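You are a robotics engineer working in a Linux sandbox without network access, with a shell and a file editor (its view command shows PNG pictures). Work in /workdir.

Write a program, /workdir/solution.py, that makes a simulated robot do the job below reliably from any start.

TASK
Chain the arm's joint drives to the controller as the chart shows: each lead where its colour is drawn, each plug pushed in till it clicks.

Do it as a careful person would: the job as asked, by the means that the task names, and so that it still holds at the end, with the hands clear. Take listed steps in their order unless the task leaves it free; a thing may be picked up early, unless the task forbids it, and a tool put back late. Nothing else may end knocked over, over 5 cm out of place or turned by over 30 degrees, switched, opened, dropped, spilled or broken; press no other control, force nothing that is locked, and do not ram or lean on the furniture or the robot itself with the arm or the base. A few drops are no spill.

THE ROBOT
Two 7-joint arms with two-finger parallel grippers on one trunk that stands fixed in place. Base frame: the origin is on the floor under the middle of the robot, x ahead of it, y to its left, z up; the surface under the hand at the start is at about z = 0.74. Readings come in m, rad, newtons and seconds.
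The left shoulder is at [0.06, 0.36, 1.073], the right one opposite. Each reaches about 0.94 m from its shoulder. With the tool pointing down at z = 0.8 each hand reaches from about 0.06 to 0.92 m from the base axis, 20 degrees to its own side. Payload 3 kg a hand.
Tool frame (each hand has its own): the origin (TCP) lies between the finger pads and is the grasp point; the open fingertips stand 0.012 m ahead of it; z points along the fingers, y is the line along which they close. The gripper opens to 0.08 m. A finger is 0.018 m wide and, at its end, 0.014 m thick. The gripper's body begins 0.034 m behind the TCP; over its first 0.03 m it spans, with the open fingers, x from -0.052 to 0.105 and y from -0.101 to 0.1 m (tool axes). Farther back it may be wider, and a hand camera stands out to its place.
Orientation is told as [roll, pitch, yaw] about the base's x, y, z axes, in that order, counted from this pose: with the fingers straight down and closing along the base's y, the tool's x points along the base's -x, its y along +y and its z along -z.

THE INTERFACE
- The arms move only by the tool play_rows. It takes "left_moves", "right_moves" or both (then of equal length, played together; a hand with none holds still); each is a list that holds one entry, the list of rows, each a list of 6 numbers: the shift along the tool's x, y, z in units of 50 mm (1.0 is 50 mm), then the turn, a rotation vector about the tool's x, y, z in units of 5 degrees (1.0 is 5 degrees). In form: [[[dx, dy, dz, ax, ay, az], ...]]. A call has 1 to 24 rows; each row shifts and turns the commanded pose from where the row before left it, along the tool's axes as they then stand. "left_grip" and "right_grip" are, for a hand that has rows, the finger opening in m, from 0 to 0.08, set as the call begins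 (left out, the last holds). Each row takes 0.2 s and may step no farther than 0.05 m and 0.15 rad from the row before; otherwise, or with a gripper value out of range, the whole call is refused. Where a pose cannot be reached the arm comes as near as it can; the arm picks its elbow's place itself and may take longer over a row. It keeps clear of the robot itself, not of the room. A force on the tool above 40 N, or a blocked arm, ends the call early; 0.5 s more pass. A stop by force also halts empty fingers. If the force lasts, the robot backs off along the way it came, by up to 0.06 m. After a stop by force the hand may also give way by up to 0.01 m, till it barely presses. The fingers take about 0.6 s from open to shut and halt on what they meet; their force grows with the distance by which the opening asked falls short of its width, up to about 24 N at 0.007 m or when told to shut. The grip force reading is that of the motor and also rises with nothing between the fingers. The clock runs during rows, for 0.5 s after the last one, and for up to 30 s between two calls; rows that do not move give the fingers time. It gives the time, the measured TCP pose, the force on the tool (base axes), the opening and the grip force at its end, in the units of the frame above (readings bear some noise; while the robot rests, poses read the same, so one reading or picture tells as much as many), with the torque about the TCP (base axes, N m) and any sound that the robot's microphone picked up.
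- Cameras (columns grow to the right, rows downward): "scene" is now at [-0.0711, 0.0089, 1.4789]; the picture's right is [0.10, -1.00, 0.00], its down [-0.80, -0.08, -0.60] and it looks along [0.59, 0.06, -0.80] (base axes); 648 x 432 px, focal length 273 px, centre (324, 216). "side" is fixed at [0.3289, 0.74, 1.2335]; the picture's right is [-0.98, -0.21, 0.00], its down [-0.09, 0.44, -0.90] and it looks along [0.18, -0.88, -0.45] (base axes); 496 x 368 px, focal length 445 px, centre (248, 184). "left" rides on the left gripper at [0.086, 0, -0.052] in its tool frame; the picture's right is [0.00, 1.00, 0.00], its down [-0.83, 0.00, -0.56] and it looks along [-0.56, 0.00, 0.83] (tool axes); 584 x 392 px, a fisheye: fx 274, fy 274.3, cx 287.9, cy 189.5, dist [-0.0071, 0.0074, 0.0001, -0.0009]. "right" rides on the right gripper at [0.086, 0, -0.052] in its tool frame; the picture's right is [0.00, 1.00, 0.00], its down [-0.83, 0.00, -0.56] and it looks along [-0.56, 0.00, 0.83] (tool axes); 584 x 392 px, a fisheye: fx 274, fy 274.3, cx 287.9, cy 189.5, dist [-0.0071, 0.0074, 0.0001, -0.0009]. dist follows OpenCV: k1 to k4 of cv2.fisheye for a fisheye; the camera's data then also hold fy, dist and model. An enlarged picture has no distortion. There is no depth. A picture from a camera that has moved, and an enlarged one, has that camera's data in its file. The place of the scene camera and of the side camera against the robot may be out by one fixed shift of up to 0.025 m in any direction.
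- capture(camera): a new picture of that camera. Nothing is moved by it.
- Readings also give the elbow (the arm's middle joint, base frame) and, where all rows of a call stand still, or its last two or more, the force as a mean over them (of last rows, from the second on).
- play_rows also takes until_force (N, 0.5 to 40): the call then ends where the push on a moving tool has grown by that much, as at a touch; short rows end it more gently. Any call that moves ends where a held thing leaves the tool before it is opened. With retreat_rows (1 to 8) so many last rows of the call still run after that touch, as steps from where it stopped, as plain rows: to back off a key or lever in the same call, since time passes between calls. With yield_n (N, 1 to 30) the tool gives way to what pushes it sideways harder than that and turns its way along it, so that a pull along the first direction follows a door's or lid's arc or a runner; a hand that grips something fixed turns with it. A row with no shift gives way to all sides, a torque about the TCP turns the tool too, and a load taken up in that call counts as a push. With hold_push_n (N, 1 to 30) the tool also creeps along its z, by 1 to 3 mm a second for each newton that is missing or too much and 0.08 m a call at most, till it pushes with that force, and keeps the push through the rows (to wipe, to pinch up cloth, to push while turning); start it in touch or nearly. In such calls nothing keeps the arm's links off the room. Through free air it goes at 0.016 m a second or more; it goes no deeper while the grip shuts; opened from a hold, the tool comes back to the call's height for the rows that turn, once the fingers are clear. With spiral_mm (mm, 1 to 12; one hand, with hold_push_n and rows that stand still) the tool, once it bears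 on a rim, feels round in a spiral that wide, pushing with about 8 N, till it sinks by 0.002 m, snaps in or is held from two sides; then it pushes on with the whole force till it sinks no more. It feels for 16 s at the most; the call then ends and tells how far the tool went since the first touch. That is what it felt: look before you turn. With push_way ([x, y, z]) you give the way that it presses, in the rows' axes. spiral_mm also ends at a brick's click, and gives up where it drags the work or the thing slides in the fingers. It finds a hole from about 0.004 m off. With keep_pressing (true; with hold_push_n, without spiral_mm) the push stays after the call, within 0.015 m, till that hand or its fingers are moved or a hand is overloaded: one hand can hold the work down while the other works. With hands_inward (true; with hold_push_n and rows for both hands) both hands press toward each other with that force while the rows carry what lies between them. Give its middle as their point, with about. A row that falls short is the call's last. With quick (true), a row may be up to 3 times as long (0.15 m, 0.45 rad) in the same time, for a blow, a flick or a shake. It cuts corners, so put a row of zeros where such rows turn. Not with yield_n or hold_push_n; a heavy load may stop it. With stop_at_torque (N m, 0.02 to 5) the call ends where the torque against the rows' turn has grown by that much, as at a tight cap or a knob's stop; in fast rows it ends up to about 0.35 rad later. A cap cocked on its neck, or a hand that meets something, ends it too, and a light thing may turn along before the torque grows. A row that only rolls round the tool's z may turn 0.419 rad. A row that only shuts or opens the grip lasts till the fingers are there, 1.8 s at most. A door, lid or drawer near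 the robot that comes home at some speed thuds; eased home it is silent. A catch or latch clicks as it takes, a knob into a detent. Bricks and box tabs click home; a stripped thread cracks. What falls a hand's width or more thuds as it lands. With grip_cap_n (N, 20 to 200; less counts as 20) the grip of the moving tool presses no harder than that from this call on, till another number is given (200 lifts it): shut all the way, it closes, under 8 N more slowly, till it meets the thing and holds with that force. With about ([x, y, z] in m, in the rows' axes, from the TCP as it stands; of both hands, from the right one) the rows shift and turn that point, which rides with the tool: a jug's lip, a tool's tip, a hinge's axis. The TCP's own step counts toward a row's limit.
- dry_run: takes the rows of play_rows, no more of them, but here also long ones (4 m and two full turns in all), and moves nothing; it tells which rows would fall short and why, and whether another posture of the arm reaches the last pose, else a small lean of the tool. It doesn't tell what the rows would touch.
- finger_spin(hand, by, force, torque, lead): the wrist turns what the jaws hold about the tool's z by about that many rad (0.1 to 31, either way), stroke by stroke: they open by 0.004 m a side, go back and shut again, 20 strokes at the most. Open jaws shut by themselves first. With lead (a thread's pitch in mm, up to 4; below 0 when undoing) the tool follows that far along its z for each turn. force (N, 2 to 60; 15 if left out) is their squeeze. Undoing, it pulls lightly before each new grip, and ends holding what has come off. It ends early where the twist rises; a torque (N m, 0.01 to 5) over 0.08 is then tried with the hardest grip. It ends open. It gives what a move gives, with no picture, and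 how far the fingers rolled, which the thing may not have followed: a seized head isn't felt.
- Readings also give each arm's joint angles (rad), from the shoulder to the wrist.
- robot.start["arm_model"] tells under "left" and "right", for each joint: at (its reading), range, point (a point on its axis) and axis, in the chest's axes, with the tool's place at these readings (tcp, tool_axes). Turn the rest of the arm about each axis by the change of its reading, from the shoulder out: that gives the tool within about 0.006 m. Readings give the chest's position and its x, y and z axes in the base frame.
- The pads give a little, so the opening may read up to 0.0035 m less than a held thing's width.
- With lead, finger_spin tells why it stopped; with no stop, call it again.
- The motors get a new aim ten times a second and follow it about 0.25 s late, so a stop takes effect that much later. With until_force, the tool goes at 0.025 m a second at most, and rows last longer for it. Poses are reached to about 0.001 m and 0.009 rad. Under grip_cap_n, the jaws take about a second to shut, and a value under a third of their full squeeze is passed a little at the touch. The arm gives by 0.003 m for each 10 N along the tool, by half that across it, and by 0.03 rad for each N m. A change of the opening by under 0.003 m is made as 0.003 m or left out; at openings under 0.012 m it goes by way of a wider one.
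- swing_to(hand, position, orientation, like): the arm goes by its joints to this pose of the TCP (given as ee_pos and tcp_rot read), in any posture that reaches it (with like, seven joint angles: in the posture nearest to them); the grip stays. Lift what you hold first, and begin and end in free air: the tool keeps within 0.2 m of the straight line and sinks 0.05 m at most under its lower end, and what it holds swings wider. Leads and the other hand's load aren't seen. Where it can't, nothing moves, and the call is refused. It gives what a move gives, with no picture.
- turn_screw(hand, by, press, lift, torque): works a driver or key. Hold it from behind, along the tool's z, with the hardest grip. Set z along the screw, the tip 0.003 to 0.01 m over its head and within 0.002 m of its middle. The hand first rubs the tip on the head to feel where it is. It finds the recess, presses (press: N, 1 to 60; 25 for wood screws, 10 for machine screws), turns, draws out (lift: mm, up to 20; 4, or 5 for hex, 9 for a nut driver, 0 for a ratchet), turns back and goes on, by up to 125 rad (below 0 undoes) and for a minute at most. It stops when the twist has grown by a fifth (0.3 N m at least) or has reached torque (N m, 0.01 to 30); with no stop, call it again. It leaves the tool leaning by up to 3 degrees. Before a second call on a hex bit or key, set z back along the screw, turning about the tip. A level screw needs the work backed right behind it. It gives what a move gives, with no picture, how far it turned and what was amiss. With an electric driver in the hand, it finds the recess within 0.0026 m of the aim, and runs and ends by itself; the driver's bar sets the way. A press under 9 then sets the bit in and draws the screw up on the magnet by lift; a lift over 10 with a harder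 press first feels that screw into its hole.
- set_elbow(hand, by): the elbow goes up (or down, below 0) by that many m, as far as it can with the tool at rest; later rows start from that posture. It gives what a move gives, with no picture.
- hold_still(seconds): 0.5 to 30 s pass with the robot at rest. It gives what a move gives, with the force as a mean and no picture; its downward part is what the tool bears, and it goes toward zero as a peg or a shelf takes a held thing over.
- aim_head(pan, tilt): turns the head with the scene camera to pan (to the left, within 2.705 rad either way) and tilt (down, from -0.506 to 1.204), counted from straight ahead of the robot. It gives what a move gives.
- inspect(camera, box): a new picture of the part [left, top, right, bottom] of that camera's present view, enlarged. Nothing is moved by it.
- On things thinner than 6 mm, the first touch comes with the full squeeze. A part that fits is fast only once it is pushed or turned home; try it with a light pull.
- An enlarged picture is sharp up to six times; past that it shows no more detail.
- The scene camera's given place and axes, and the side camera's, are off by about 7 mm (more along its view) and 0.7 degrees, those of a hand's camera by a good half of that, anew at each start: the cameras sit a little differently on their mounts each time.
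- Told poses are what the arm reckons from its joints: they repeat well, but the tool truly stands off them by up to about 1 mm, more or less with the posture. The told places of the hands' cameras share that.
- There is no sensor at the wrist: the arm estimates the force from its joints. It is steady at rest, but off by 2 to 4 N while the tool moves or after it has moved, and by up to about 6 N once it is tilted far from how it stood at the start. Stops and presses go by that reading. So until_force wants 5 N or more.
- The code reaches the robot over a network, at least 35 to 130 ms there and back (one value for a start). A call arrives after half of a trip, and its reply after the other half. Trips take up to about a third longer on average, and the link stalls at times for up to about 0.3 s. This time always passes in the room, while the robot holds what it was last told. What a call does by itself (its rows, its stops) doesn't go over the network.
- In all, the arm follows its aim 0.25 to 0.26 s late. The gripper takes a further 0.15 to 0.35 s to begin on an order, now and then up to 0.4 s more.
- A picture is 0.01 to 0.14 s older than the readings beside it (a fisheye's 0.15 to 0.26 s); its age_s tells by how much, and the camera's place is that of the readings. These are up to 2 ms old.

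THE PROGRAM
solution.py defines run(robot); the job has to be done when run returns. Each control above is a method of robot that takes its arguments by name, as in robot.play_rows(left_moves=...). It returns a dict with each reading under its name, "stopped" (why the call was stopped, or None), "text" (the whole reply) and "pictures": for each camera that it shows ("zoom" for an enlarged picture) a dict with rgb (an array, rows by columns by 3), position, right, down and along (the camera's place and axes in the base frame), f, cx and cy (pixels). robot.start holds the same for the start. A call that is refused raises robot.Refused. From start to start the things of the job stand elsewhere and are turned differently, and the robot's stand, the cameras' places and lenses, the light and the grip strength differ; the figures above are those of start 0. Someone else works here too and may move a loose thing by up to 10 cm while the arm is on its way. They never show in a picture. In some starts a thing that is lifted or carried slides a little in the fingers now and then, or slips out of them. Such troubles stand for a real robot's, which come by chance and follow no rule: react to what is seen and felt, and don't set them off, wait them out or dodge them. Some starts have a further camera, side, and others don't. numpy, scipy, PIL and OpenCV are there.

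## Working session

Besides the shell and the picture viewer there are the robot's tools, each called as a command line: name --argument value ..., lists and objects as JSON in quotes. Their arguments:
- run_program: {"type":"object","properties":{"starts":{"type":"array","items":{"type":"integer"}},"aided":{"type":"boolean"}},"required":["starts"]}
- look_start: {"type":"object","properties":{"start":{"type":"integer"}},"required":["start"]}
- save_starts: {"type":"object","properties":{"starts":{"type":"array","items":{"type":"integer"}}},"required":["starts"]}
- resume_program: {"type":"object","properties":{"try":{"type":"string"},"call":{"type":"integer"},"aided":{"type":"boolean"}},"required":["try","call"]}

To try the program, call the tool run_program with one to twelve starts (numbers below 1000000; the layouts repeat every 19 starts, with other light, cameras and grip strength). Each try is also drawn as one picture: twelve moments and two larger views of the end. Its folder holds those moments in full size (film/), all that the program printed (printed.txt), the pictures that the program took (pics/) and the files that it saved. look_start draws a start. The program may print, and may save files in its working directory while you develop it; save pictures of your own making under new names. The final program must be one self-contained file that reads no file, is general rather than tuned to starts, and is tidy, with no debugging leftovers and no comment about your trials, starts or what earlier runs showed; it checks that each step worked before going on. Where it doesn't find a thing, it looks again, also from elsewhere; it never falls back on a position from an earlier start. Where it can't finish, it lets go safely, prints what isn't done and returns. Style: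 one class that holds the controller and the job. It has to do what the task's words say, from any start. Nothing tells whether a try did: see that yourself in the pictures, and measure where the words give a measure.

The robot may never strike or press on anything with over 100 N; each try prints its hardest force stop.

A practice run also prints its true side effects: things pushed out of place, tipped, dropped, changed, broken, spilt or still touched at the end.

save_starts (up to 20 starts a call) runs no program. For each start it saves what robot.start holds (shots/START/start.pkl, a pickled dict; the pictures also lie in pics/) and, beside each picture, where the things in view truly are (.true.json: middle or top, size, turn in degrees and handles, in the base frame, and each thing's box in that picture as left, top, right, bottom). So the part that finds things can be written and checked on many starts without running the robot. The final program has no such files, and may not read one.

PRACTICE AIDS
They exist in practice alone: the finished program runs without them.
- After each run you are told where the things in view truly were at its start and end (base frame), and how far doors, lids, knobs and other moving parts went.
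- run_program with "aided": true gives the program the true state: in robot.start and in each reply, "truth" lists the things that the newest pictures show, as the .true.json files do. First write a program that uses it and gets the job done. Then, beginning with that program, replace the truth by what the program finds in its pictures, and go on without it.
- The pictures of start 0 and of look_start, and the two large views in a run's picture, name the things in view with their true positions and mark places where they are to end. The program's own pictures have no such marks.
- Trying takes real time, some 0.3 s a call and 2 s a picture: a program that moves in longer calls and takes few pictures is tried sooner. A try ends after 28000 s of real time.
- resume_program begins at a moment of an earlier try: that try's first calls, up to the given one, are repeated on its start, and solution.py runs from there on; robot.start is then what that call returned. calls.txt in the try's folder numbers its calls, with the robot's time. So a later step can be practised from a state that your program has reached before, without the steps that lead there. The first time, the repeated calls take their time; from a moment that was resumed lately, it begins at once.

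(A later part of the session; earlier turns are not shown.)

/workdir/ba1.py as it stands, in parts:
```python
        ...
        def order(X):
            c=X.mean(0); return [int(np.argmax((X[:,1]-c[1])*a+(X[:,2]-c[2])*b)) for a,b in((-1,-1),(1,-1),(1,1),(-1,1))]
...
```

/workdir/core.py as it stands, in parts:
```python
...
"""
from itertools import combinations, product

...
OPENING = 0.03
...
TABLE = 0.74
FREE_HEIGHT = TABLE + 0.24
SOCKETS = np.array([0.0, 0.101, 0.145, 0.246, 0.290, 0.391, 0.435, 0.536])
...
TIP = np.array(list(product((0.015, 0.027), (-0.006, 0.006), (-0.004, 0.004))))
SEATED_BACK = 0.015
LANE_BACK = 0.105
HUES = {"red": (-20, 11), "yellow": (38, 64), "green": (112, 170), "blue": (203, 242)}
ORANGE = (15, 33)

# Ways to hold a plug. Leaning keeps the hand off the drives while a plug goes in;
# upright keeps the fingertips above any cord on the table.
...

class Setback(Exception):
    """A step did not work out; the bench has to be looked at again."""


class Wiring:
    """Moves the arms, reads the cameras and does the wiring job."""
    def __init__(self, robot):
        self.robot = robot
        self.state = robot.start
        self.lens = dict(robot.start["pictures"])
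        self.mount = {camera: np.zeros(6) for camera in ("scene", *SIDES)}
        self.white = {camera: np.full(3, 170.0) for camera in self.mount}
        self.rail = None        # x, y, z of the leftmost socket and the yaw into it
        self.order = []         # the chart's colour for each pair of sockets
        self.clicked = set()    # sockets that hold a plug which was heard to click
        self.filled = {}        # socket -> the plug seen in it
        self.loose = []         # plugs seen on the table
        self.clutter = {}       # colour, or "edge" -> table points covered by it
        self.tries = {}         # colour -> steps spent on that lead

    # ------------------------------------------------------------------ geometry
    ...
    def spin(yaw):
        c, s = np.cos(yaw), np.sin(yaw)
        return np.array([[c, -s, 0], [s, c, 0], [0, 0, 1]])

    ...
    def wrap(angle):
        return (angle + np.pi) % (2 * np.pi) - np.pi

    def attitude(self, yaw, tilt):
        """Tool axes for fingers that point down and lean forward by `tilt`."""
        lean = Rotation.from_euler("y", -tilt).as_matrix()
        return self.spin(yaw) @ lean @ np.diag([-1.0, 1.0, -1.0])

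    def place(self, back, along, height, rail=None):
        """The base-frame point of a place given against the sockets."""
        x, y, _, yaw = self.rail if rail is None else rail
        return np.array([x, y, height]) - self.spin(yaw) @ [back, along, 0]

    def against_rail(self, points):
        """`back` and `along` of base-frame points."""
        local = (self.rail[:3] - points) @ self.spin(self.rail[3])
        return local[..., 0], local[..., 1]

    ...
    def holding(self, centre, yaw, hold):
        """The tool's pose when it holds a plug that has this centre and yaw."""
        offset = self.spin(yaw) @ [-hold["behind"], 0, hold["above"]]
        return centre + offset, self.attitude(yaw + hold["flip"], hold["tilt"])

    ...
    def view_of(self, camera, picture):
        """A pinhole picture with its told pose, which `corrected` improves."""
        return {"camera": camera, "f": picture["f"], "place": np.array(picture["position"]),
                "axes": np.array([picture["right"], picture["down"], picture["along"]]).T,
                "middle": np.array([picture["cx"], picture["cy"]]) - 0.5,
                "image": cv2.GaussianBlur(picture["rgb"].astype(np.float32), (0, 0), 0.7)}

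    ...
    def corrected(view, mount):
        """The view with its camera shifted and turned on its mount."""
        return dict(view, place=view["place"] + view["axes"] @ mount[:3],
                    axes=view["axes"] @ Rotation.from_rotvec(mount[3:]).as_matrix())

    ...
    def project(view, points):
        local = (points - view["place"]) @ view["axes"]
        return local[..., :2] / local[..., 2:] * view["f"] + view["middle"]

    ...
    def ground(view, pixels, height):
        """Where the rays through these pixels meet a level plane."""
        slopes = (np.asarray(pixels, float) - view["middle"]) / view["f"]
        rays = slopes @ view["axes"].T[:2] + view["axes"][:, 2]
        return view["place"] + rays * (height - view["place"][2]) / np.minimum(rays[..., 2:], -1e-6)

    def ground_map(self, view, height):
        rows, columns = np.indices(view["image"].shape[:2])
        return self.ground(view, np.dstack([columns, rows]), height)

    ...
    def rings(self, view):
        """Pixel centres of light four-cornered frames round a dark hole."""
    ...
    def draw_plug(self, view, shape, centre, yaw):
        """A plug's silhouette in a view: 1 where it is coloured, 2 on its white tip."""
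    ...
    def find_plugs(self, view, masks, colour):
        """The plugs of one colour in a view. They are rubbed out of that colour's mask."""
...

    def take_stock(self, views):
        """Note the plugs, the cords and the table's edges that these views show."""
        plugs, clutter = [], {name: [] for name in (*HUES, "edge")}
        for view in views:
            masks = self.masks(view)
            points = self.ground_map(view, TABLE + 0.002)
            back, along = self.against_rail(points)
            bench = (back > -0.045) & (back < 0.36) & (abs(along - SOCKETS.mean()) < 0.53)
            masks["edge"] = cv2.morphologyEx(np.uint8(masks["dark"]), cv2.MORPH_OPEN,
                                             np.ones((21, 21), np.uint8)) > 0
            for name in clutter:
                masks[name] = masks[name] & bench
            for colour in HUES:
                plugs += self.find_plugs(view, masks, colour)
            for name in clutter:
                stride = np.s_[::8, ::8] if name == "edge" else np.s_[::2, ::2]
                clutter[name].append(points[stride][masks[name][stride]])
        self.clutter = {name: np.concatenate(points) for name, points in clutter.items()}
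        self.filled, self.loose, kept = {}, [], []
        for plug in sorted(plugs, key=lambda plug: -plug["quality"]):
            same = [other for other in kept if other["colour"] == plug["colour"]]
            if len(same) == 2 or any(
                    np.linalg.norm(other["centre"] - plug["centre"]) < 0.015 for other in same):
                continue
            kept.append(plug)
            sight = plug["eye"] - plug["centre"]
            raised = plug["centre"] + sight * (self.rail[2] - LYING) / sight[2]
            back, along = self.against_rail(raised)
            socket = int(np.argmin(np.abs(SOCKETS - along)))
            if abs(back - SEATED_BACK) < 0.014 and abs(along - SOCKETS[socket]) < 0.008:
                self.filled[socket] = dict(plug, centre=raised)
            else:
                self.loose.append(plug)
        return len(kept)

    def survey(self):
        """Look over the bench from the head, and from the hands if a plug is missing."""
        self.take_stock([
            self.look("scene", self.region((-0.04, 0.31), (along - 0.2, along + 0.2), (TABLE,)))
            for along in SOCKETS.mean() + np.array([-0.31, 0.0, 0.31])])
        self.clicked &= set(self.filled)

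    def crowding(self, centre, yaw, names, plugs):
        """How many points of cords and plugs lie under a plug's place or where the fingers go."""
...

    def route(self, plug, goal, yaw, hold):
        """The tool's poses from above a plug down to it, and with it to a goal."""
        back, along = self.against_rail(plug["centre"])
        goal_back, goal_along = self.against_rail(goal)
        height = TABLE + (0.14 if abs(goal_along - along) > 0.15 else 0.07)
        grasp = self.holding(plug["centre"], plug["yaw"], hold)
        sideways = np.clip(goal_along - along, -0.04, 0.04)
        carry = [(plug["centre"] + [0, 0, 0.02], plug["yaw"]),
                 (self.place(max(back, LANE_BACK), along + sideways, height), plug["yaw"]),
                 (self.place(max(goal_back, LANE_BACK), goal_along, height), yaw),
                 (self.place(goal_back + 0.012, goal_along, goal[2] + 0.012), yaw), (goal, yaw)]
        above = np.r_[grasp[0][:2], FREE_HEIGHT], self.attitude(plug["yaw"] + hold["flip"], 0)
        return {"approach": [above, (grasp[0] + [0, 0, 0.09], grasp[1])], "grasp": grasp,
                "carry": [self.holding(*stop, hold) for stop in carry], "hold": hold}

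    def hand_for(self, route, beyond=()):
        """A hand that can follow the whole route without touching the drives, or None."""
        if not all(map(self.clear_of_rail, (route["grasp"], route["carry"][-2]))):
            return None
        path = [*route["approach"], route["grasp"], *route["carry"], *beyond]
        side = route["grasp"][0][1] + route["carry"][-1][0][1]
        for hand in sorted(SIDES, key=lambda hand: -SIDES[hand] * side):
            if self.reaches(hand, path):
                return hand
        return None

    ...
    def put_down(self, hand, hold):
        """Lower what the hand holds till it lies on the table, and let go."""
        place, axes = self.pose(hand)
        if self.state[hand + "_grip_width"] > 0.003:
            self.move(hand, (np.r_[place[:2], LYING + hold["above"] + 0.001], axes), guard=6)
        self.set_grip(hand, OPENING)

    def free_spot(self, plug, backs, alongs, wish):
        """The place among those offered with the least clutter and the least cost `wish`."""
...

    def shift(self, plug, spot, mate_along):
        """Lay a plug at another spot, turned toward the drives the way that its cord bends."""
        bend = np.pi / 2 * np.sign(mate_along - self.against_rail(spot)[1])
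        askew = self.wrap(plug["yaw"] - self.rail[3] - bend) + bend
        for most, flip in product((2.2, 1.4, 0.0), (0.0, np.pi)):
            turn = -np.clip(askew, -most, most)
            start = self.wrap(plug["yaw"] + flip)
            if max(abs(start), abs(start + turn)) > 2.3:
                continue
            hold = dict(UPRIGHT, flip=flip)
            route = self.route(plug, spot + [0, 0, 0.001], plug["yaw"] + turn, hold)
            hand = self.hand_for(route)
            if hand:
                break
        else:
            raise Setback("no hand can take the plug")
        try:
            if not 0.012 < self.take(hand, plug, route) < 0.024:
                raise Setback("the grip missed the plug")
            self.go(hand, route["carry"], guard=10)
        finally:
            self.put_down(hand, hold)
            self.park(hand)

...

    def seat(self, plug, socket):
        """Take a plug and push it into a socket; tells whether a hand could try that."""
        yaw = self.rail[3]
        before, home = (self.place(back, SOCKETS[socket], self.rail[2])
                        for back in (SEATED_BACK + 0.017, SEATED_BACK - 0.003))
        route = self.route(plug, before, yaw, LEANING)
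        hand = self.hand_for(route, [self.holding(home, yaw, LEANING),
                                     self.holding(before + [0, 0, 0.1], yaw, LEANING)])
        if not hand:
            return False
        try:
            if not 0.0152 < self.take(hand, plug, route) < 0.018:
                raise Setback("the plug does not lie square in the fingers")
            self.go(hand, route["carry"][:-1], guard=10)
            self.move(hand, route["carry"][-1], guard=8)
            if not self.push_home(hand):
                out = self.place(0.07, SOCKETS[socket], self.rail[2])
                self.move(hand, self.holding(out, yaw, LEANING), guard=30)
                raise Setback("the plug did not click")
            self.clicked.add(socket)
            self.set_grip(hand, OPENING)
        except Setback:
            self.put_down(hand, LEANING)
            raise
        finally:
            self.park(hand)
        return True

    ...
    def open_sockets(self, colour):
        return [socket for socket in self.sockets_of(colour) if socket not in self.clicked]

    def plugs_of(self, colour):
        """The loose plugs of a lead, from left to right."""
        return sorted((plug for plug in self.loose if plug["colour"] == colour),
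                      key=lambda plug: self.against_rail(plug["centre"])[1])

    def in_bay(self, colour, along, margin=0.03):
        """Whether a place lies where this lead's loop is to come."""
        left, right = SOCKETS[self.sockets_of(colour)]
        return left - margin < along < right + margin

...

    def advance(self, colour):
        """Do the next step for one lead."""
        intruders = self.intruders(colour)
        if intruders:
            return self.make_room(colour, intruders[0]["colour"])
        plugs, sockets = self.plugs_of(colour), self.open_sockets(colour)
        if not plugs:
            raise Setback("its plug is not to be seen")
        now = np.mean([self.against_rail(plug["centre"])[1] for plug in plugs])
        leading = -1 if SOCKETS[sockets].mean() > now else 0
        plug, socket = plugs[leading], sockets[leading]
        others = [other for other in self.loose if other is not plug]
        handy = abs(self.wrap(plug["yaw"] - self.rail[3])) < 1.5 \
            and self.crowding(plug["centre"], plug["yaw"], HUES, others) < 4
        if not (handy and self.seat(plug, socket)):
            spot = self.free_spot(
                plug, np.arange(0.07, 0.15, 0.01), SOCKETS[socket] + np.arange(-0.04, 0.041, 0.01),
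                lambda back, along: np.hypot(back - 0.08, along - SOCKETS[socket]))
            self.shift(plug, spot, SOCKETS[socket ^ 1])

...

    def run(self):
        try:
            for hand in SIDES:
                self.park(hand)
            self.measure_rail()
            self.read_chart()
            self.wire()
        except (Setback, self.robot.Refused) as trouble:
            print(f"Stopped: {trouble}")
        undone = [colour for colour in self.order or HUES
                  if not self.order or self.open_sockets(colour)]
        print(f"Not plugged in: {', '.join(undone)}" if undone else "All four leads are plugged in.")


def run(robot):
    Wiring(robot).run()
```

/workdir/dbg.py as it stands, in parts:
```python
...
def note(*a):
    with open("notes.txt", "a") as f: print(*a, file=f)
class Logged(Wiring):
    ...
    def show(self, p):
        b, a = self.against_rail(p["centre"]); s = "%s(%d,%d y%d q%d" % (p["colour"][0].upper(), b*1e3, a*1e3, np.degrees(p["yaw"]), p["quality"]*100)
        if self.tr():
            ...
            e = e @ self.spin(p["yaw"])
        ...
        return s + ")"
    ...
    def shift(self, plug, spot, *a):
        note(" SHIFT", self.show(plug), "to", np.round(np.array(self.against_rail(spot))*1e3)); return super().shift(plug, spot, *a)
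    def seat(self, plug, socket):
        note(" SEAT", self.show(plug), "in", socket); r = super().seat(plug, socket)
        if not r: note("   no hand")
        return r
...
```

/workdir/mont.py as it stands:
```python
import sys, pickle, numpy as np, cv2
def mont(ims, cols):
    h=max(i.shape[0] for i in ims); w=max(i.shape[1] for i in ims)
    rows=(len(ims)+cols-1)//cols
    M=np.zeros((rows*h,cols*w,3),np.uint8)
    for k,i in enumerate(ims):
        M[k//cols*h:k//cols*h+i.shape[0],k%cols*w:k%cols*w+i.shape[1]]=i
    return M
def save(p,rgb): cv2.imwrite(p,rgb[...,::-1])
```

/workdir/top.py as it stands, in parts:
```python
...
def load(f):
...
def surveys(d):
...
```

View /workdir/view/m1.png

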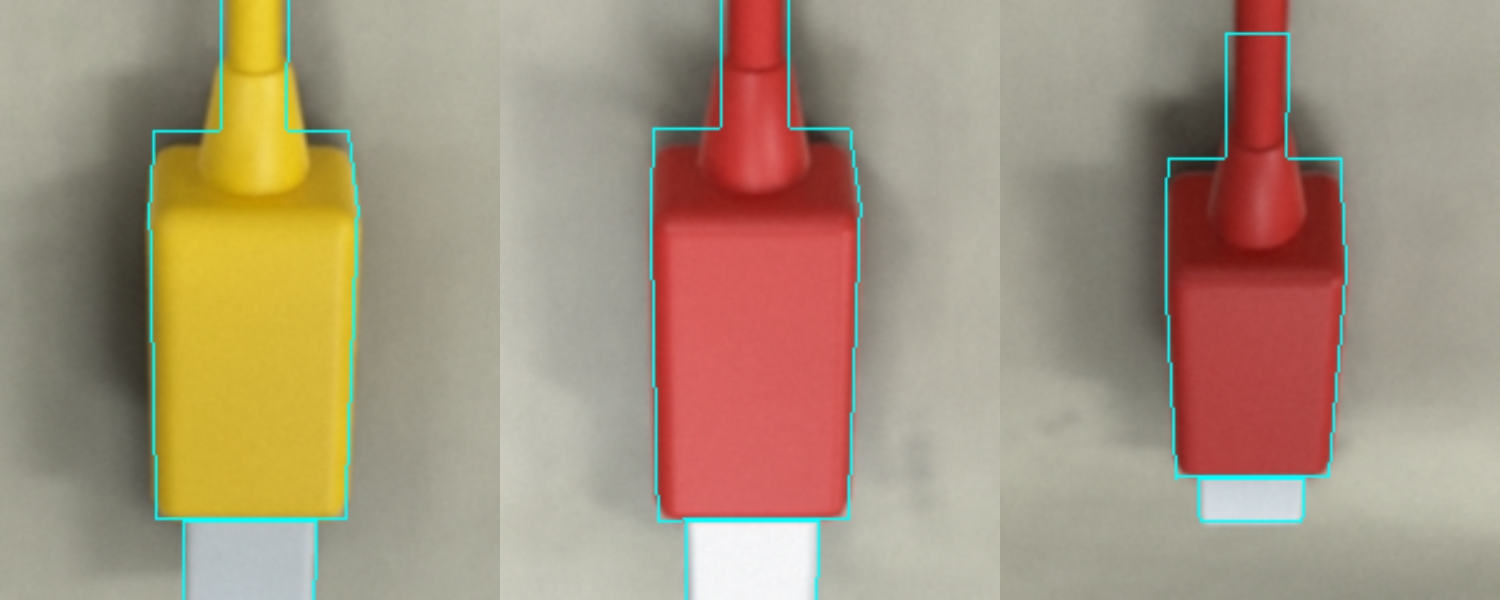

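```bash
cd /workdir; python3 - <<'E'
s=open('core.py').read()
def cut(a,b):
    i=s.index(a); j=s.index(b,i); return s[i:j]
s=s.replace("from itertools import combinations, product","from functools import lru_cache\nfrom itertools import combinations, permutations, product")
s=s.replace(cut("BODY = ","SEATED_BACK"),'''BODY = np.array(list(product((-0.014, 0.014), (-0.0083, 0.0083), (-0.007, 0.007))))
NECK = np.array([(x, y * radius, z * radius) for y, z in product((-1, 1), (-1, 1))
                 for x, radius in ((-0.014, 0.0038), (-0.03, 0.002))])
TIP = np.array(list(product((0.014, 0.027), (-0.006, 0.006), (-0.004, 0.004))))
''')
s=s.replace(cut("# Ways to hold a plug.","class Setback"),'''# Where a lead can lie: in the bay before each pair of sockets, or beyond either end of the row.
SLOTS = np.r_[SOCKETS.reshape(4, 2).mean(1), -0.115, SOCKETS[-1] + 0.115]

# The hold for plugging in: far back on the plug and leaning, to keep the hand off the drives.
LEANING = {"behind": 0.013, "above": 0.0092, "tilt": np.radians(26), "flip": 0.0}


''')
s=s.replace('''        self.tries = {}         # colour -> steps spent on that lead
''','''        self.spread = {}        # colour -> table points covered by that lead, plugs included
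        self.stacked = set()    # (upper, lower) for leads that lie over one another
        self.tries = {}         # (colour, slot) -> steps spent on bringing that lead there
        self.awkward = set()    # leads whose next plug has to be laid afresh before it goes in
''').replace("# colour, or \"edge\" -> table points covered by it","# colour, or \"edge\" -> table points covered by cord, or off the table")
s=s.replace(cut("    def take_stock","        self.filled, self.loose, kept"),'''    def take_stock(self, views):
        """Note the plugs, the cords and the table's edges that these views show."""
        back, along = np.mgrid[-0.045:0.36:0.001, -0.26:0.8:0.001]
        grid = np.r_[self.rail[:2], TABLE + 0.002] \\
            - np.dstack([back, along, 0 * back]) @ self.spin(self.rail[3]).T
        clutter = {name: np.zeros(back.shape, np.uint8) for name in (*HUES, "edge")}
        whole = {colour: np.zeros(back.shape, np.uint8) for colour in HUES}
        plugs = []
        for view in views:
            masks = self.masks(view)
            pixels = np.float32(self.project(view, grid))
            backs, alongs = self.against_rail(self.ground_map(view, TABLE))
            bench = (backs > back.min()) & (backs < back.max()) \\
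                & (alongs > along.min()) & (alongs < along.max())
            masks["edge"] = cv2.morphologyEx(np.uint8(masks["dark"]), cv2.MORPH_OPEN,
                                             np.ones((21, 21), np.uint8))
            for colour in HUES:
                masks[colour] &= bench
                lead = np.uint8(masks[colour])
                for plug in self.find_plugs(view, masks, colour):
                    plugs.append(plug)
                    lead |= self.draw_plug(view, lead.shape, plug["centre"], plug["yaw"]) == 2
                whole[colour] |= cv2.remap(lead, pixels, None, cv2.INTER_NEAREST)
            for name in clutter:
                clutter[name] |= cv2.remap(np.uint8(masks[name]), pixels, None, cv2.INTER_NEAREST)
        self.clutter, self.spread = (
            {name: grid[::2, ::2][mask[::2, ::2] > 0] for name, mask in maps.items()}
            for maps in (clutter, whole))
        self.stacked = {(upper, lower) for upper, lower in permutations(HUES, 2)
                        if self.interrupts(whole[upper], whole[lower])}
        self.sort_plugs(plugs)

    @staticmethod
    def interrupts(upper, lower):
        """Whether one lead's patch on the map cuts another's in two, and so lies over it."""
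        _, pieces, sizes, _ = cv2.connectedComponentsWithStats(lower)
        touched = np.unique(pieces[cv2.dilate(upper, np.ones((9, 9), np.uint8)) > lower * 0])
        return sum(piece > 0 and sizes[piece, cv2.CC_STAT_AREA] > 40 for piece in touched) > 1

    def sort_plugs(self, plugs):
        """Keep the two best plugs of each colour, as lying loose or as sitting in a socket."""
''')
s=s.replace("> lower * 0]","> 0]").replace("        return len(kept)\n","")
s=s.replace(cut("    def route(","    def hand_for"),'''    def route(self, plug, goal, yaw, hold, haul):
        """The tool's poses from above a plug down to it, and with it to a goal.

        The plug is first carried past the goal by `haul`, which draws the lead's other end along.
        """
        back, along = self.against_rail(plug["centre"])
        goal_back, goal_along = self.against_rail(goal)
        travel = goal_along + haul - along
        height = TABLE + (0.14 if abs(travel) > 0.15 else 0.07)
        grasp = self.holding(plug["centre"], plug["yaw"], hold)
        carry = [(plug["centre"] + [0, 0, 0.02], plug["yaw"]),
                 (self.place(max(back, LANE_BACK), along + 0.2 * travel, height), plug["yaw"]),
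                 (self.place(max(goal_back, LANE_BACK), goal_along + haul, height), yaw)]
        if haul:
            carry.append((self.place(max(goal_back, LANE_BACK), goal_along, TABLE + 0.08), yaw))
        carry += [(self.place(goal_back + 0.012, goal_along, goal[2] + 0.012), yaw), (goal, yaw)]
        above = np.r_[grasp[0][:2], FREE_HEIGHT], self.attitude(plug["yaw"] + hold["flip"], 0)
        return {"approach": [above, (grasp[0] + [0, 0, 0.09], grasp[1])], "grasp": grasp,
                "carry": [self.holding(*stop, hold) for stop in carry], "hold": hold}

''')
s=s.replace('''        if self.state[hand + "_grip_width"] > 0.003:''','''        if 0.003 < self.state[hand + "_grip_width"] < OPENING - 0.002:''')
s=s.replace(cut("    def shift(","        else:\n            raise Setback(\"no hand"),'''    def shift(self, plug, spot, mate_along, haul):
        """Lay a plug at another spot, turned toward the drives the way that its cord bends."""
        bend = np.pi / 2 * np.sign(mate_along - self.against_rail(spot)[1])
        askew = self.wrap(plug["yaw"] - self.rail[3] - bend) + bend
        for most, flip, tilt in product((2.2, 1.4, 0.0), (0.0, np.pi), np.radians([0, 14, 28])):
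            turn = -np.clip(askew, -most, most)
            start = self.wrap(plug["yaw"] + flip)
            if max(abs(start), abs(start + turn)) > 2.3:
                continue
            # The fingertips stay above any cord that lies on the table.
            above = 0.012 * np.cos(tilt) + 0.009 * np.sin(tilt) - 0.002
            hold = {"behind": 0.0, "above": above, "tilt": tilt, "flip": flip}
            route = self.route(plug, spot + [0, 0, 0.001], plug["yaw"] + turn, hold, haul)
            hand = self.hand_for(route)
            if hand:
                break
''')
s=s.replace("def seat(self, plug, socket):","def seat(self, plug, socket, haul):").replace("route = self.route(plug, before, yaw, LEANING)","route = self.route(plug, before, yaw, LEANING, haul)")
s=s.replace('''                raise Setback("the plug does not lie square in the fingers")''','''                self.awkward.add(plug["colour"])
                raise Setback("the plug does not lie square in the fingers")''')
s=s.replace(cut("    def in_bay(","    def run(self):"),'''    def obstruction(self, colour, slot):
        """What it costs to use a slot while this lead lies as it does now."""
        back, along = self.against_rail(self.spread[colour])
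        cord = np.sum((abs(along - SLOTS[slot]) < 0.07) & (back < 0.21)) > 15
        plug = any(abs(self.against_rail(plug["centre"])[1] - SLOTS[slot]) < 0.085
                   for plug in self.plugs_of(colour))
        return 7 if plug else 3.5 if cord else 0

    def plan(self, leads):
        """The lead and the slot with which the cheapest way to bring these leads home begins.

        Leads hook into one another when one is drawn from under another and back over it, so a
        lead should move only while no loose lead lies on it, and only into a free slot.
        """
        homes = {colour: self.order.index(colour) for colour in self.order}
        blocks = {(colour, slot): self.obstruction(colour, slot)
                  for colour in self.order for slot in range(len(SLOTS))}
        lies = {colour: np.mean(self.against_rail(self.spread[colour])[1]) for colour in leads}

        @lru_cache(maxsize=None)
        def cheapest(state):
            slots = dict(zip(self.order, state))
            options = []
            for colour, slot in product(leads, range(len(SLOTS))):
                now = slots[colour]
                tied = now is not None or len(self.open_sockets(colour)) < 2
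                if now == homes[colour] or (tied and slot != homes[colour]):
                    continue
                cost = 2 + 2 * abs(SLOTS[slot] - (lies[colour] if now is None else SLOTS[now]))
                for other, there in slots.items():
                    if other != colour and there is None:
                        cost += blocks[other, slot] + 10 * (
                            now is None and (other, colour) in self.stacked)
                    elif other != colour:
                        cost += 10 * (there == slot)
                if slot != homes[colour]:
                    cost += 2 * max(0, self.tries.get((colour, slot), 0) - 2)
                after = tuple(slot if other == colour else slots[other] for other in self.order)
                options.append((cost + cheapest(after)[0][0], colour, slot))
            return options and sorted(options) or [(0, None, None)]

        def urgency(option):
            """Work that is under way comes first, unless it keeps failing."""
            cost, colour, slot = option
            tries = self.tries.get((colour, slot), 0)
            return cost - (0 < tries < 6) - (len(self.open_sockets(colour)) < 2) + 0.1 * tries

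        start = tuple(None if self.open_sockets(colour) else homes[colour] for colour in self.order)
        return min(cheapest(start), key=urgency)[1:]

    def advance(self, colour, slot):
        """Move one plug of a lead toward a slot, and into its socket if the slot is its own."""
        plugs, sockets = self.plugs_of(colour), self.open_sockets(colour)
        if not plugs:
            raise Setback("its plug is not to be seen")
        home = slot == self.order.index(colour)
        places = SOCKETS[sockets] if home else SLOTS[slot] + np.array([-0.042, 0.042])
        now = np.array([self.against_rail(plug["centre"])[1] for plug in plugs])
        way = 1 if places.mean() > now.mean() else -1
        first, last = (-1, 0) if way > 0 else (0, -1)
        if not home and way * (places[first] - now[first]) < 0.025:
            first, last = last, first
        plug = plugs[first]
        trailing = len(places) == 2 and way * (places[last] - now[last]) > 0.03
        haul = way * HAUL if trailing else 0.0
        if home:
            others = [other for other in self.loose if other is not plug]
            handy = colour not in self.awkward and abs(self.wrap(plug["yaw"] - self.rail[3])) < 1.6 \\
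                and self.crowding(plug["centre"], plug["yaw"], HUES, others) < 4
            if handy and self.seat(plug, sockets[first], haul):
                return
        self.awkward.discard(colour)
        wish = 0.085 if home else 0.11
        spot = self.free_spot(
            plug, np.arange(0.075, 0.15, 0.01), places[first] + np.arange(-0.03, 0.031, 0.01),
            lambda back, along: np.hypot(back - wish, along - places[first]))
        self.shift(plug, spot, 2 * SLOTS[slot] - places[first], haul)

    def wire(self):
        """Work step by step, looking over the bench and planning afresh before each."""
        for _ in range(60):
            self.survey()
            leads = [colour for colour in self.order if self.open_sockets(colour)
                     and len(self.spread[colour])
                     and self.tries.get((colour, self.order.index(colour)), 0) < 12]
            if not leads:
                return
            colour, slot = self.plan(leads)
            self.tries[colour, slot] = self.tries.get((colour, slot), 0) + 1
            try:
                self.advance(colour, slot)
            except Setback as setback:
                print(f"{colour} lead: {setback}; looking again")

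''')
s=s.replace("LANE_BACK = 0.105\n","LANE_BACK = 0.105\nHAUL = 0.1\n")
open('core.py','w').write(s)
d=open('dbg.py').read()
d=d.replace("def seat(self, plug, socket):","def seat(self, plug, socket, haul):").replace('"in", socket); r = super().seat(plug, socket)','"in", socket, "haul", haul); r = super().seat(plug, socket, haul)')
d=d.replace("""np.round(np.array(self.against_rail(spot))*1e3)); return""","""np.round(np.array(self.against_rail(spot))*1e3), "haul", a[-1]); return""")
d=d.replace("def advance(self, colour):\n        try: return super().advance(colour)","def advance(self, colour, slot):\n        note(' plan', colour, slot, 'stacked', self.stacked)\n        try: return super().advance(colour, slot)")
open('dbg.py','w').write(d)
E
cat > vt1.py <<'E'
from top import *
import time
for s in range(12):
    L=pickle.load(open(f'runs/007_start{s}/log.pkl','rb'))
    w=Wiring(types.SimpleNamespace(start={'pictures':{}})); w.order=['yellow','blue','red','green']
    v=w.view_of('scene',L[4]['pic'])
    x,y,_=np.moveaxis(w.ground_map(v,TABLE),2,0)
    w.white['scene']=np.median(v['image'][(abs(x-.52)<.1)&(abs(y)<.3)],axis=0)
    R=[w.ground(vv,p,.774) for vv in (w.view_of('scene',l['pic']) for l in L[7:9]) for p in w.rings(vv)]
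    R=np.array(R); x0=np.median(R[:,0]); R=R[abs(R[:,0]-x0)<.012]
    w.rail=np.array([x0,R[:,1].max(),.774,0])
    t=time.time(); w.take_stock([w.view_of('scene',l['pic']) for l in L[5:7]]); t1=time.time()
    print(s,len(w.loose),w.stacked,w.plan(w.order),{c[0]:[w.obstruction(c,k) for k in (4,0,1,2,3,5)] for c in HUES},'%.1f %.1f'%(t1-t,time.time()-t1))
w,S=surveys('runs/012_start0')
for n in (0,13,14,15,16,17,25):
    w.take_stock([w.corrected(w.view_of('scene',load(f)),w.mount['scene']) for f,v in S[n]]); print(n,len(w.loose),list(w.filled),w.stacked)
E
python3 vt1.py; cat core.py dbg.py > solution.py
```

```text
0 8 set() ('red', 5) {'r': [0, 0, 0, 0, 7, 7], 'y': [0, 0, 0, 7, 0, 0], 'g': [0, 7, 7, 0, 0, 0], 'b': [0, 7, 0, 0, 0, 0]} 0.4 0.0
1 8 {('blue', 'green')} ('blue', 4) {'r': [0, 0, 0, 0, 7, 3.5], 'y': [0, 0, 0, 7, 3.5, 0], 'g': [0, 7, 7, 0, 0, 0], 'b': [0, 7, 0, 0, 0, 0]} 0.4 0.0
2 8 set() ('yellow', 4) {'r': [0, 0, 0, 7, 7, 0], 'y': [0, 0, 3.5, 7, 0, 0], 'g': [0, 3.5, 7, 0, 0, 0], 'b': [0, 7, 0, 0, 0, 0]} 0.5 0.0
3 8 set() ('green', 4) {'r': [0, 0, 0, 0, 7, 7], 'y': [0, 0, 0, 7, 7, 0], 'g': [0, 0, 7, 7, 0, 0], 'b': [0, 7, 7, 0, 0, 0]} 0.4 0.0
4 8 set() ('green', 4) {'r': [0, 0, 0, 0, 7, 3.5], 'y': [0, 0, 0, 7, 7, 0], 'g': [0, 0, 7, 7, 0, 0], 'b': [0, 7, 7, 0, 0, 0]} 0.4 0.0
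5 8 set() ('blue', 4) {'r': [0, 0, 0, 0, 7, 3.5], 'y': [0, 0, 0, 7, 3.5, 0], 'g': [0, 0, 7, 0, 0, 0], 'b': [0, 7, 0, 0, 0, 0]} 0.4 0.0
6 8 set() ('blue', 4) {'r': [0, 0, 0, 0, 7, 7], 'y': [0, 0, 0, 7, 7, 0], 'g': [0, 0, 7, 0, 0, 0], 'b': [7, 7, 0, 0, 0, 0]} 0.3 0.0
7 8 set() ('red', 5) {'r': [0, 0, 0, 0, 7, 7], 'y': [0, 0, 0, 7, 0, 0], 'g': [0, 3.5, 7, 0, 0, 0], 'b': [7, 7, 0, 0, 0, 0]} 0.3 0.1
8 8 {('blue', 'green'), ('red', 'yellow')} ('blue', 4) {'r': [0, 0, 0, 7, 7, 0], 'y': [0, 0, 0, 7, 0, 0], 'g': [0, 7, 7, 0, 0, 0], 'b': [0, 7, 0, 0, 0, 0]} 0.3 0.0
9 8 {('blue', 'green'), ('red', 'yellow')} ('blue', 4) {'r': [0, 0, 0, 7, 7, 0], 'y': [0, 0, 7, 7, 0, 0], 'g': [0, 7, 7, 0, 0, 0], 'b': [0, 7, 7, 0, 0, 0]} 0.6 0.0
10 8 {('blue', 'green')} ('blue', 0) {'r': [0, 0, 0, 0, 7, 3.5], 'y': [0, 0, 0, 7, 0, 0], 'g': [0, 0, 7, 7, 0, 0], 'b': [0, 7, 7, 0, 0, 0]} 0.5 0.0
11 8 set() ('blue', 4) {'r': [0, 0, 0, 0, 7, 7], 'y': [0, 0, 0, 7, 7, 0], 'g': [0, 0, 7, 0, 0, 0], 'b': [7, 7, 0, 0, 0, 0]} 0.4 0.0
0 8 [] set()
13 8 [] {('yellow', 'red')}
14 8 [] {('red', 'yellow')}
15 8 [] {('yellow', 'red'), ('red', 'yellow')}
16 8 [] {('yellow', 'red'), ('red', 'yellow')}
17 7 [4] {('yellow', 'red'), ('red', 'yellow')}
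25 7 [4] {('yellow', 'red'), ('red', 'yellow')}
```

```bash
cd /workdir; python3 - <<'E'
s=open('core.py').read()
old=s[s.index("                cost = 2 + 2 * abs(SLOTS[slot] - (lies"):s.index("                if slot != homes[colour]:\n                    cost += 2 * max")]
s=s.replace(old,'''                low, high = sorted((lies[colour] if now is None else SLOTS[now], SLOTS[slot]))
                cost = 2 + 2 * (high - low)
                for other, there in slots.items():
                    if other != colour and there is None:
                        cost += blocks[other, slot] + (low < lies.get(other, np.inf) < high)
                        cost += 10 * (now is None and (other, colour) in self.stacked)
                    elif other != colour:
                        cost += 10 * (there == slot)
''')
open('core.py','w').write(s)
E
python3 vt1.py | cut -c1-70 | head -12; cat core.py dbg.py > solution.py
```

```text
0 8 set() ('red', 5) {'r': [0, 0, 0, 0, 7, 7], 'y': [0, 0, 0, 7, 0, 0]
1 8 {('blue', 'green')} ('blue', 4) {'r': [0, 0, 0, 0, 7, 3.5], 'y': [
2 8 set() ('yellow', 5) {'r': [0, 0, 0, 7, 7, 0], 'y': [0, 0, 3.5, 7, 
3 8 set() ('green', 4) {'r': [0, 0, 0, 0, 7, 7], 'y': [0, 0, 0, 7, 7, 
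4 8 set() ('green', 4) {'r': [0, 0, 0, 0, 7, 3.5], 'y': [0, 0, 0, 7, 7
5 8 set() ('blue', 4) {'r': [0, 0, 0, 0, 7, 3.5], 'y': [0, 0, 0, 7, 3.
6 8 set() ('blue', 4) {'r': [0, 0, 0, 0, 7, 7], 'y': [0, 0, 0, 7, 7, 0
7 8 set() ('red', 5) {'r': [0, 0, 0, 0, 7, 7], 'y': [0, 0, 0, 7, 0, 0]
8 8 {('blue', 'green'), ('red', 'yellow')} ('blue', 4) {'r': [0, 0, 0,
9 8 {('blue', 'green'), ('red', 'yellow')} ('blue', 4) {'r': [0, 0, 0,
10 8 {('blue', 'green')} ('blue', 4) {'r': [0, 0, 0, 0, 7, 3.5], 'y': 
11 8 set() ('blue', 4) {'r': [0, 0, 0, 0, 7, 7], 'y': [0, 0, 0, 7, 7, 
```

run_program --starts '[0,2,4,9]' --aided true

```text
start 0: the program ran to its end; ended at 599 s after 336 calls; force stops 0; side effects: none; picture: runs/013_start0/film.png
truly, at the start (base frame, m): network lead middle [0.438, -0.098, 0.743]; network plug middle [0.541, -0.075, 0.747], turned -101.0 degrees; network plug middle [0.524, -0.158, 0.747], turned -101.0 degrees; network lead middle [0.373, 0.232, 0.743]; network plug middle [0.478, 0.22, 0.747], turned -120.0 degrees; network plug middle [0.436, 0.147, 0.747], turned -120.0 degrees; network lead middle [0.397, -0.277, 0.743]; network plug middle [0.497, -0.242, 0.747], turned -95.0 degrees; network plug middle [0.49, -0.326, 0.747], turned -95.0 degrees; network lead middle [0.457, 0.094, 0.743]; network plug middle [0.551, 0.153, 0.747], turned -91.0 degrees; network plug middle [0.55, 0.069, 0.747], turned -90.0 degrees; wiring chart middle [0.848, 0.098, 0.873], turned -86.0 degrees
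truly, at the end (base frame, m): network lead middle [0.502, 0.188, 0.759]; network plug middle [0.596, 0.238, 0.774], turned -90.0 degrees; network plug middle [0.596, 0.137, 0.774], turned -90.0 degrees; network lead middle [0.501, 0.042, 0.76]; network plug middle [0.596, 0.093, 0.774], turned -90.0 degrees; network plug middle [0.596, -0.008, 0.774], turned -90.0 degrees; network lead middle [0.502, -0.103, 0.759]; network plug middle [0.596, -0.052, 0.774], turned -90.0 degrees; network plug middle [0.596, -0.153, 0.774], turned -90.0 degrees; network lead middle [0.504, -0.262, 0.758]; network plug middle [0.596, -0.197, 0.774], turned -90.0 degrees; network plug middle [0.596, -0.298, 0.774], turned -89.0 degrees
blue lead: the arm fell short; looking again
blue lead: the arm fell short; looking again
blue lead: the arm fell short; looking again
blue lead: the arm fell short; looking again
All four leads are plugged in.

start 2: the program ran to its end; ended at 456 s after 512 calls; force stops 0; side effects: none; picture: runs/013_start2/film.png
truly, at the start (base frame, m): network lead middle [0.539, -0.009, 0.743]; network plug middle [0.643, -0.026, 0.747], turned -123.0 degrees; network plug middle [0.597, -0.097, 0.747], turned -123.0 degrees; network lead middle [0.49, 0.29, 0.743]; network plug middle [0.595, 0.279, 0.747], turned -119.0 degrees; network plug middle [0.554, 0.206, 0.747], turned -119.0 degrees; network lead middle [0.422, -0.065, 0.743]; network plug middle [0.528, -0.068, 0.747], turned -115.0 degrees; network plug middle [0.492, -0.144, 0.747], turned -115.0 degrees; network lead middle [0.541, 0.132, 0.743]; network plug middle [0.645, 0.121, 0.747], turned -120.0 degrees; network plug middle [0.604, 0.047, 0.747], turned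 -120.0 degrees
truly, at the end (base frame, m): network lead middle [0.489, -0.373, 0.743]; network plug middle [0.574, -0.319, 0.747], turned -83.0 degrees; network plug middle [0.596, -0.407, 0.747], turned -88.0 degrees; network lead middle [0.601, 0.092, 0.76]; network plug middle [0.696, 0.143, 0.774], turned -90.0 degrees; network plug middle [0.696, 0.042, 0.774], turned -89.0 degrees; network lead middle [0.602, -0.053, 0.759]; network plug middle [0.696, -0.002, 0.774], turned -90.0 degrees; network plug middle [0.696, -0.103, 0.774], turned -90.0 degrees; network lead middle [0.602, -0.198, 0.76]; network plug middle [0.696, -0.147, 0.774], turned -90.0 degrees; network plug middle [0.696, -0.248, 0.774], turned -89.0 degrees
yellow lead: no hand can take the plug; looking again
yellow lead: no hand can take the plug; looking again
yellow lead: no hand can take the plug; looking again
yellow lead: no hand can take the plug; looking again
yellow lead: no hand can take the plug; looking again
yellow lead: no hand can take the plug; looking again
yellow lead: no hand can take the plug; looking again
yellow lead: no hand can take the plug; looking again
yellow lead: no hand can take the plug; looking again
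yellow lead: no hand can take the plug; looking again
yellow lead: no hand can take the plug; looking again
yellow lead: no hand can take the plug; looking again
Not plugged in: yellow

start 4: the program ran to its end; ended at 647 s after 383 calls; force stops 1, the hardest at 40 N; side effects: none; picture: runs/013_start4/film.png
truly, at the start (base frame, m): network lead middle [0.515, -0.149, 0.743]; network plug middle [0.609, -0.102, 0.747], turned -87.0 degrees; network plug middle [0.613, -0.186, 0.747], turned -87.0 degrees; network lead middle [0.388, 0.09, 0.743]; network plug middle [0.488, 0.123, 0.747], turned -95.0 degrees; network plug middle [0.48, 0.039, 0.747], turned -95.0 degrees; network lead middle [0.437, -0.312, 0.743]; network plug middle [0.494, -0.223, 0.747], turned -56.0 degrees; network plug middle [0.54, -0.293, 0.747], turned -56.0 degrees; network lead middle [0.402, -0.054, 0.743]; network plug middle [0.497, -0.01, 0.747], turned -89.0 degrees; network plug middle [0.499, -0.094, 0.747], turned -88.0 degrees
truly, at the end (base frame, m): network lead middle [0.552, 0.187, 0.759]; network plug middle [0.646, 0.238, 0.774], turned -90.0 degrees; network plug middle [0.646, 0.137, 0.774], turned -89.0 degrees; network lead middle [0.415, 0.235, 0.743]; network plug middle [0.426, 0.33, 0.747], turned -30.0 degrees; network plug middle [0.463, 0.323, 0.747], turned -8.0 degrees; network lead middle [0.552, -0.102, 0.759]; network plug middle [0.646, -0.052, 0.774], turned -90.0 degrees; network plug middle [0.646, -0.153, 0.774], turned -90.0 degrees; network lead middle [0.552, -0.249, 0.759]; network plug middle [0.646, -0.197, 0.774], turned -90.0 degrees; network plug middle [0.645, -0.298, 0.774], turned -89.0 degrees
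blue lead: stopped in row 5 (left hand): the force on the tool changed by as much as was asked; the commanded pose now lies on the row's line, as far along as the tool got; looking again
blue lead: stopped in row 5 (left hand): the force on the tool changed by as much as was asked; the commanded pose now lies on the row's line, as far along as the tool got; looking again
blue lead: stopped in row 5 (left hand): the force on the tool changed by as much as was asked; the commanded pose now lies on the row's line, as far along as the tool got; looking again
blue lead: stopped in row 5 (left hand): the force on the tool passed its limit at 40 N (the readings are from after the stop); the commanded pose is now the measured one; looking again
blue lead: stopped in row 5 (left hand): the force on the tool changed by as much as was asked; the commanded pose now lies on the row's line, as far along as the tool got; looking again
blue lead: stopped in row 5 (left hand): the force on the tool changed by as much as was asked; the commanded pose now lies on the row's line, as far along as the tool got; looking again
blue lead: stopped in row 5 (left hand): the force on the tool changed by as much as was asked; the commanded pose now lies on the row's line, as far along as the tool got; looking again
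blue lead: stopped in row 5 (left hand): the force on the tool changed by as much as was asked; the commanded pose now lies on the row's line, as far along as the tool got; looking again
blue lead: stopped in row 5 (left hand): the force on the tool changed by as much as was asked; the commanded pose now lies on the row's line, as far along as the tool got; looking again
blue lead: stopped in row 5 (left hand): the force on the tool changed by as much as was asked; the commanded pose now lies on the row's line, as far along as the tool got; looking again
blue lead: stopped in row 5 (left hand): the force on the tool changed by as much as was asked; the commanded pose now lies on the row's line, as far along as the tool got; looking again
blue lead: stopped in row 5 (left hand): the force on the tool changed by as much as was asked; the commanded pose now lies on the row's line, as far along as the tool got; looking again
Not plugged in: blue

start 9: the program ran to its end; ended at 638 s after 327 calls; force stops 0; side effects: none; picture: runs/013_start9/film.png
truly, at the start (base frame, m): network lead middle [0.459, -0.121, 0.743]; network plug middle [0.557, -0.084, 0.747], turned -92.0 degrees; network plug middle [0.553, -0.168, 0.747], turned -93.0 degrees; network lead middle [0.354, 0.021, 0.743]; network plug middle [0.452, 0.061, 0.748], turned -91.0 degrees; network plug middle [0.45, -0.023, 0.747], turned -91.0 degrees; network lead middle [0.383, -0.176, 0.745]; network plug middle [0.485, -0.151, 0.748], turned -101.0 degrees; network plug middle [0.47, -0.234, 0.747], turned -99.0 degrees; network lead middle [0.463, 0.066, 0.743]; network plug middle [0.552, 0.122, 0.747], turned -81.0 degrees; network plug middle [0.565, 0.039, 0.747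], turned -81.0 degrees; wiring chart middle [0.871, -0.056, 0.873], turned -85.0 degrees
truly, at the end (base frame, m): network lead middle [0.502, 0.138, 0.76]; network plug middle [0.596, 0.188, 0.774], turned -90.0 degrees; network plug middle [0.596, 0.087, 0.774], turned -90.0 degrees; network lead middle [0.501, -0.008, 0.759]; network plug middle [0.596, 0.043, 0.774], turned -90.0 degrees; network plug middle [0.596, -0.058, 0.774], turned -90.0 degrees; network lead middle [0.502, -0.151, 0.758]; network plug middle [0.596, -0.102, 0.774], turned -90.0 degrees; network plug middle [0.596, -0.203, 0.774], turned -90.0 degrees; network lead middle [0.502, -0.296, 0.757]; network plug middle [0.596, -0.247, 0.774], turned -90.0 degrees; network plug middle [0.596, -0.348, 0.774], turned -90.0 degrees
All four leads are plugged in.
```

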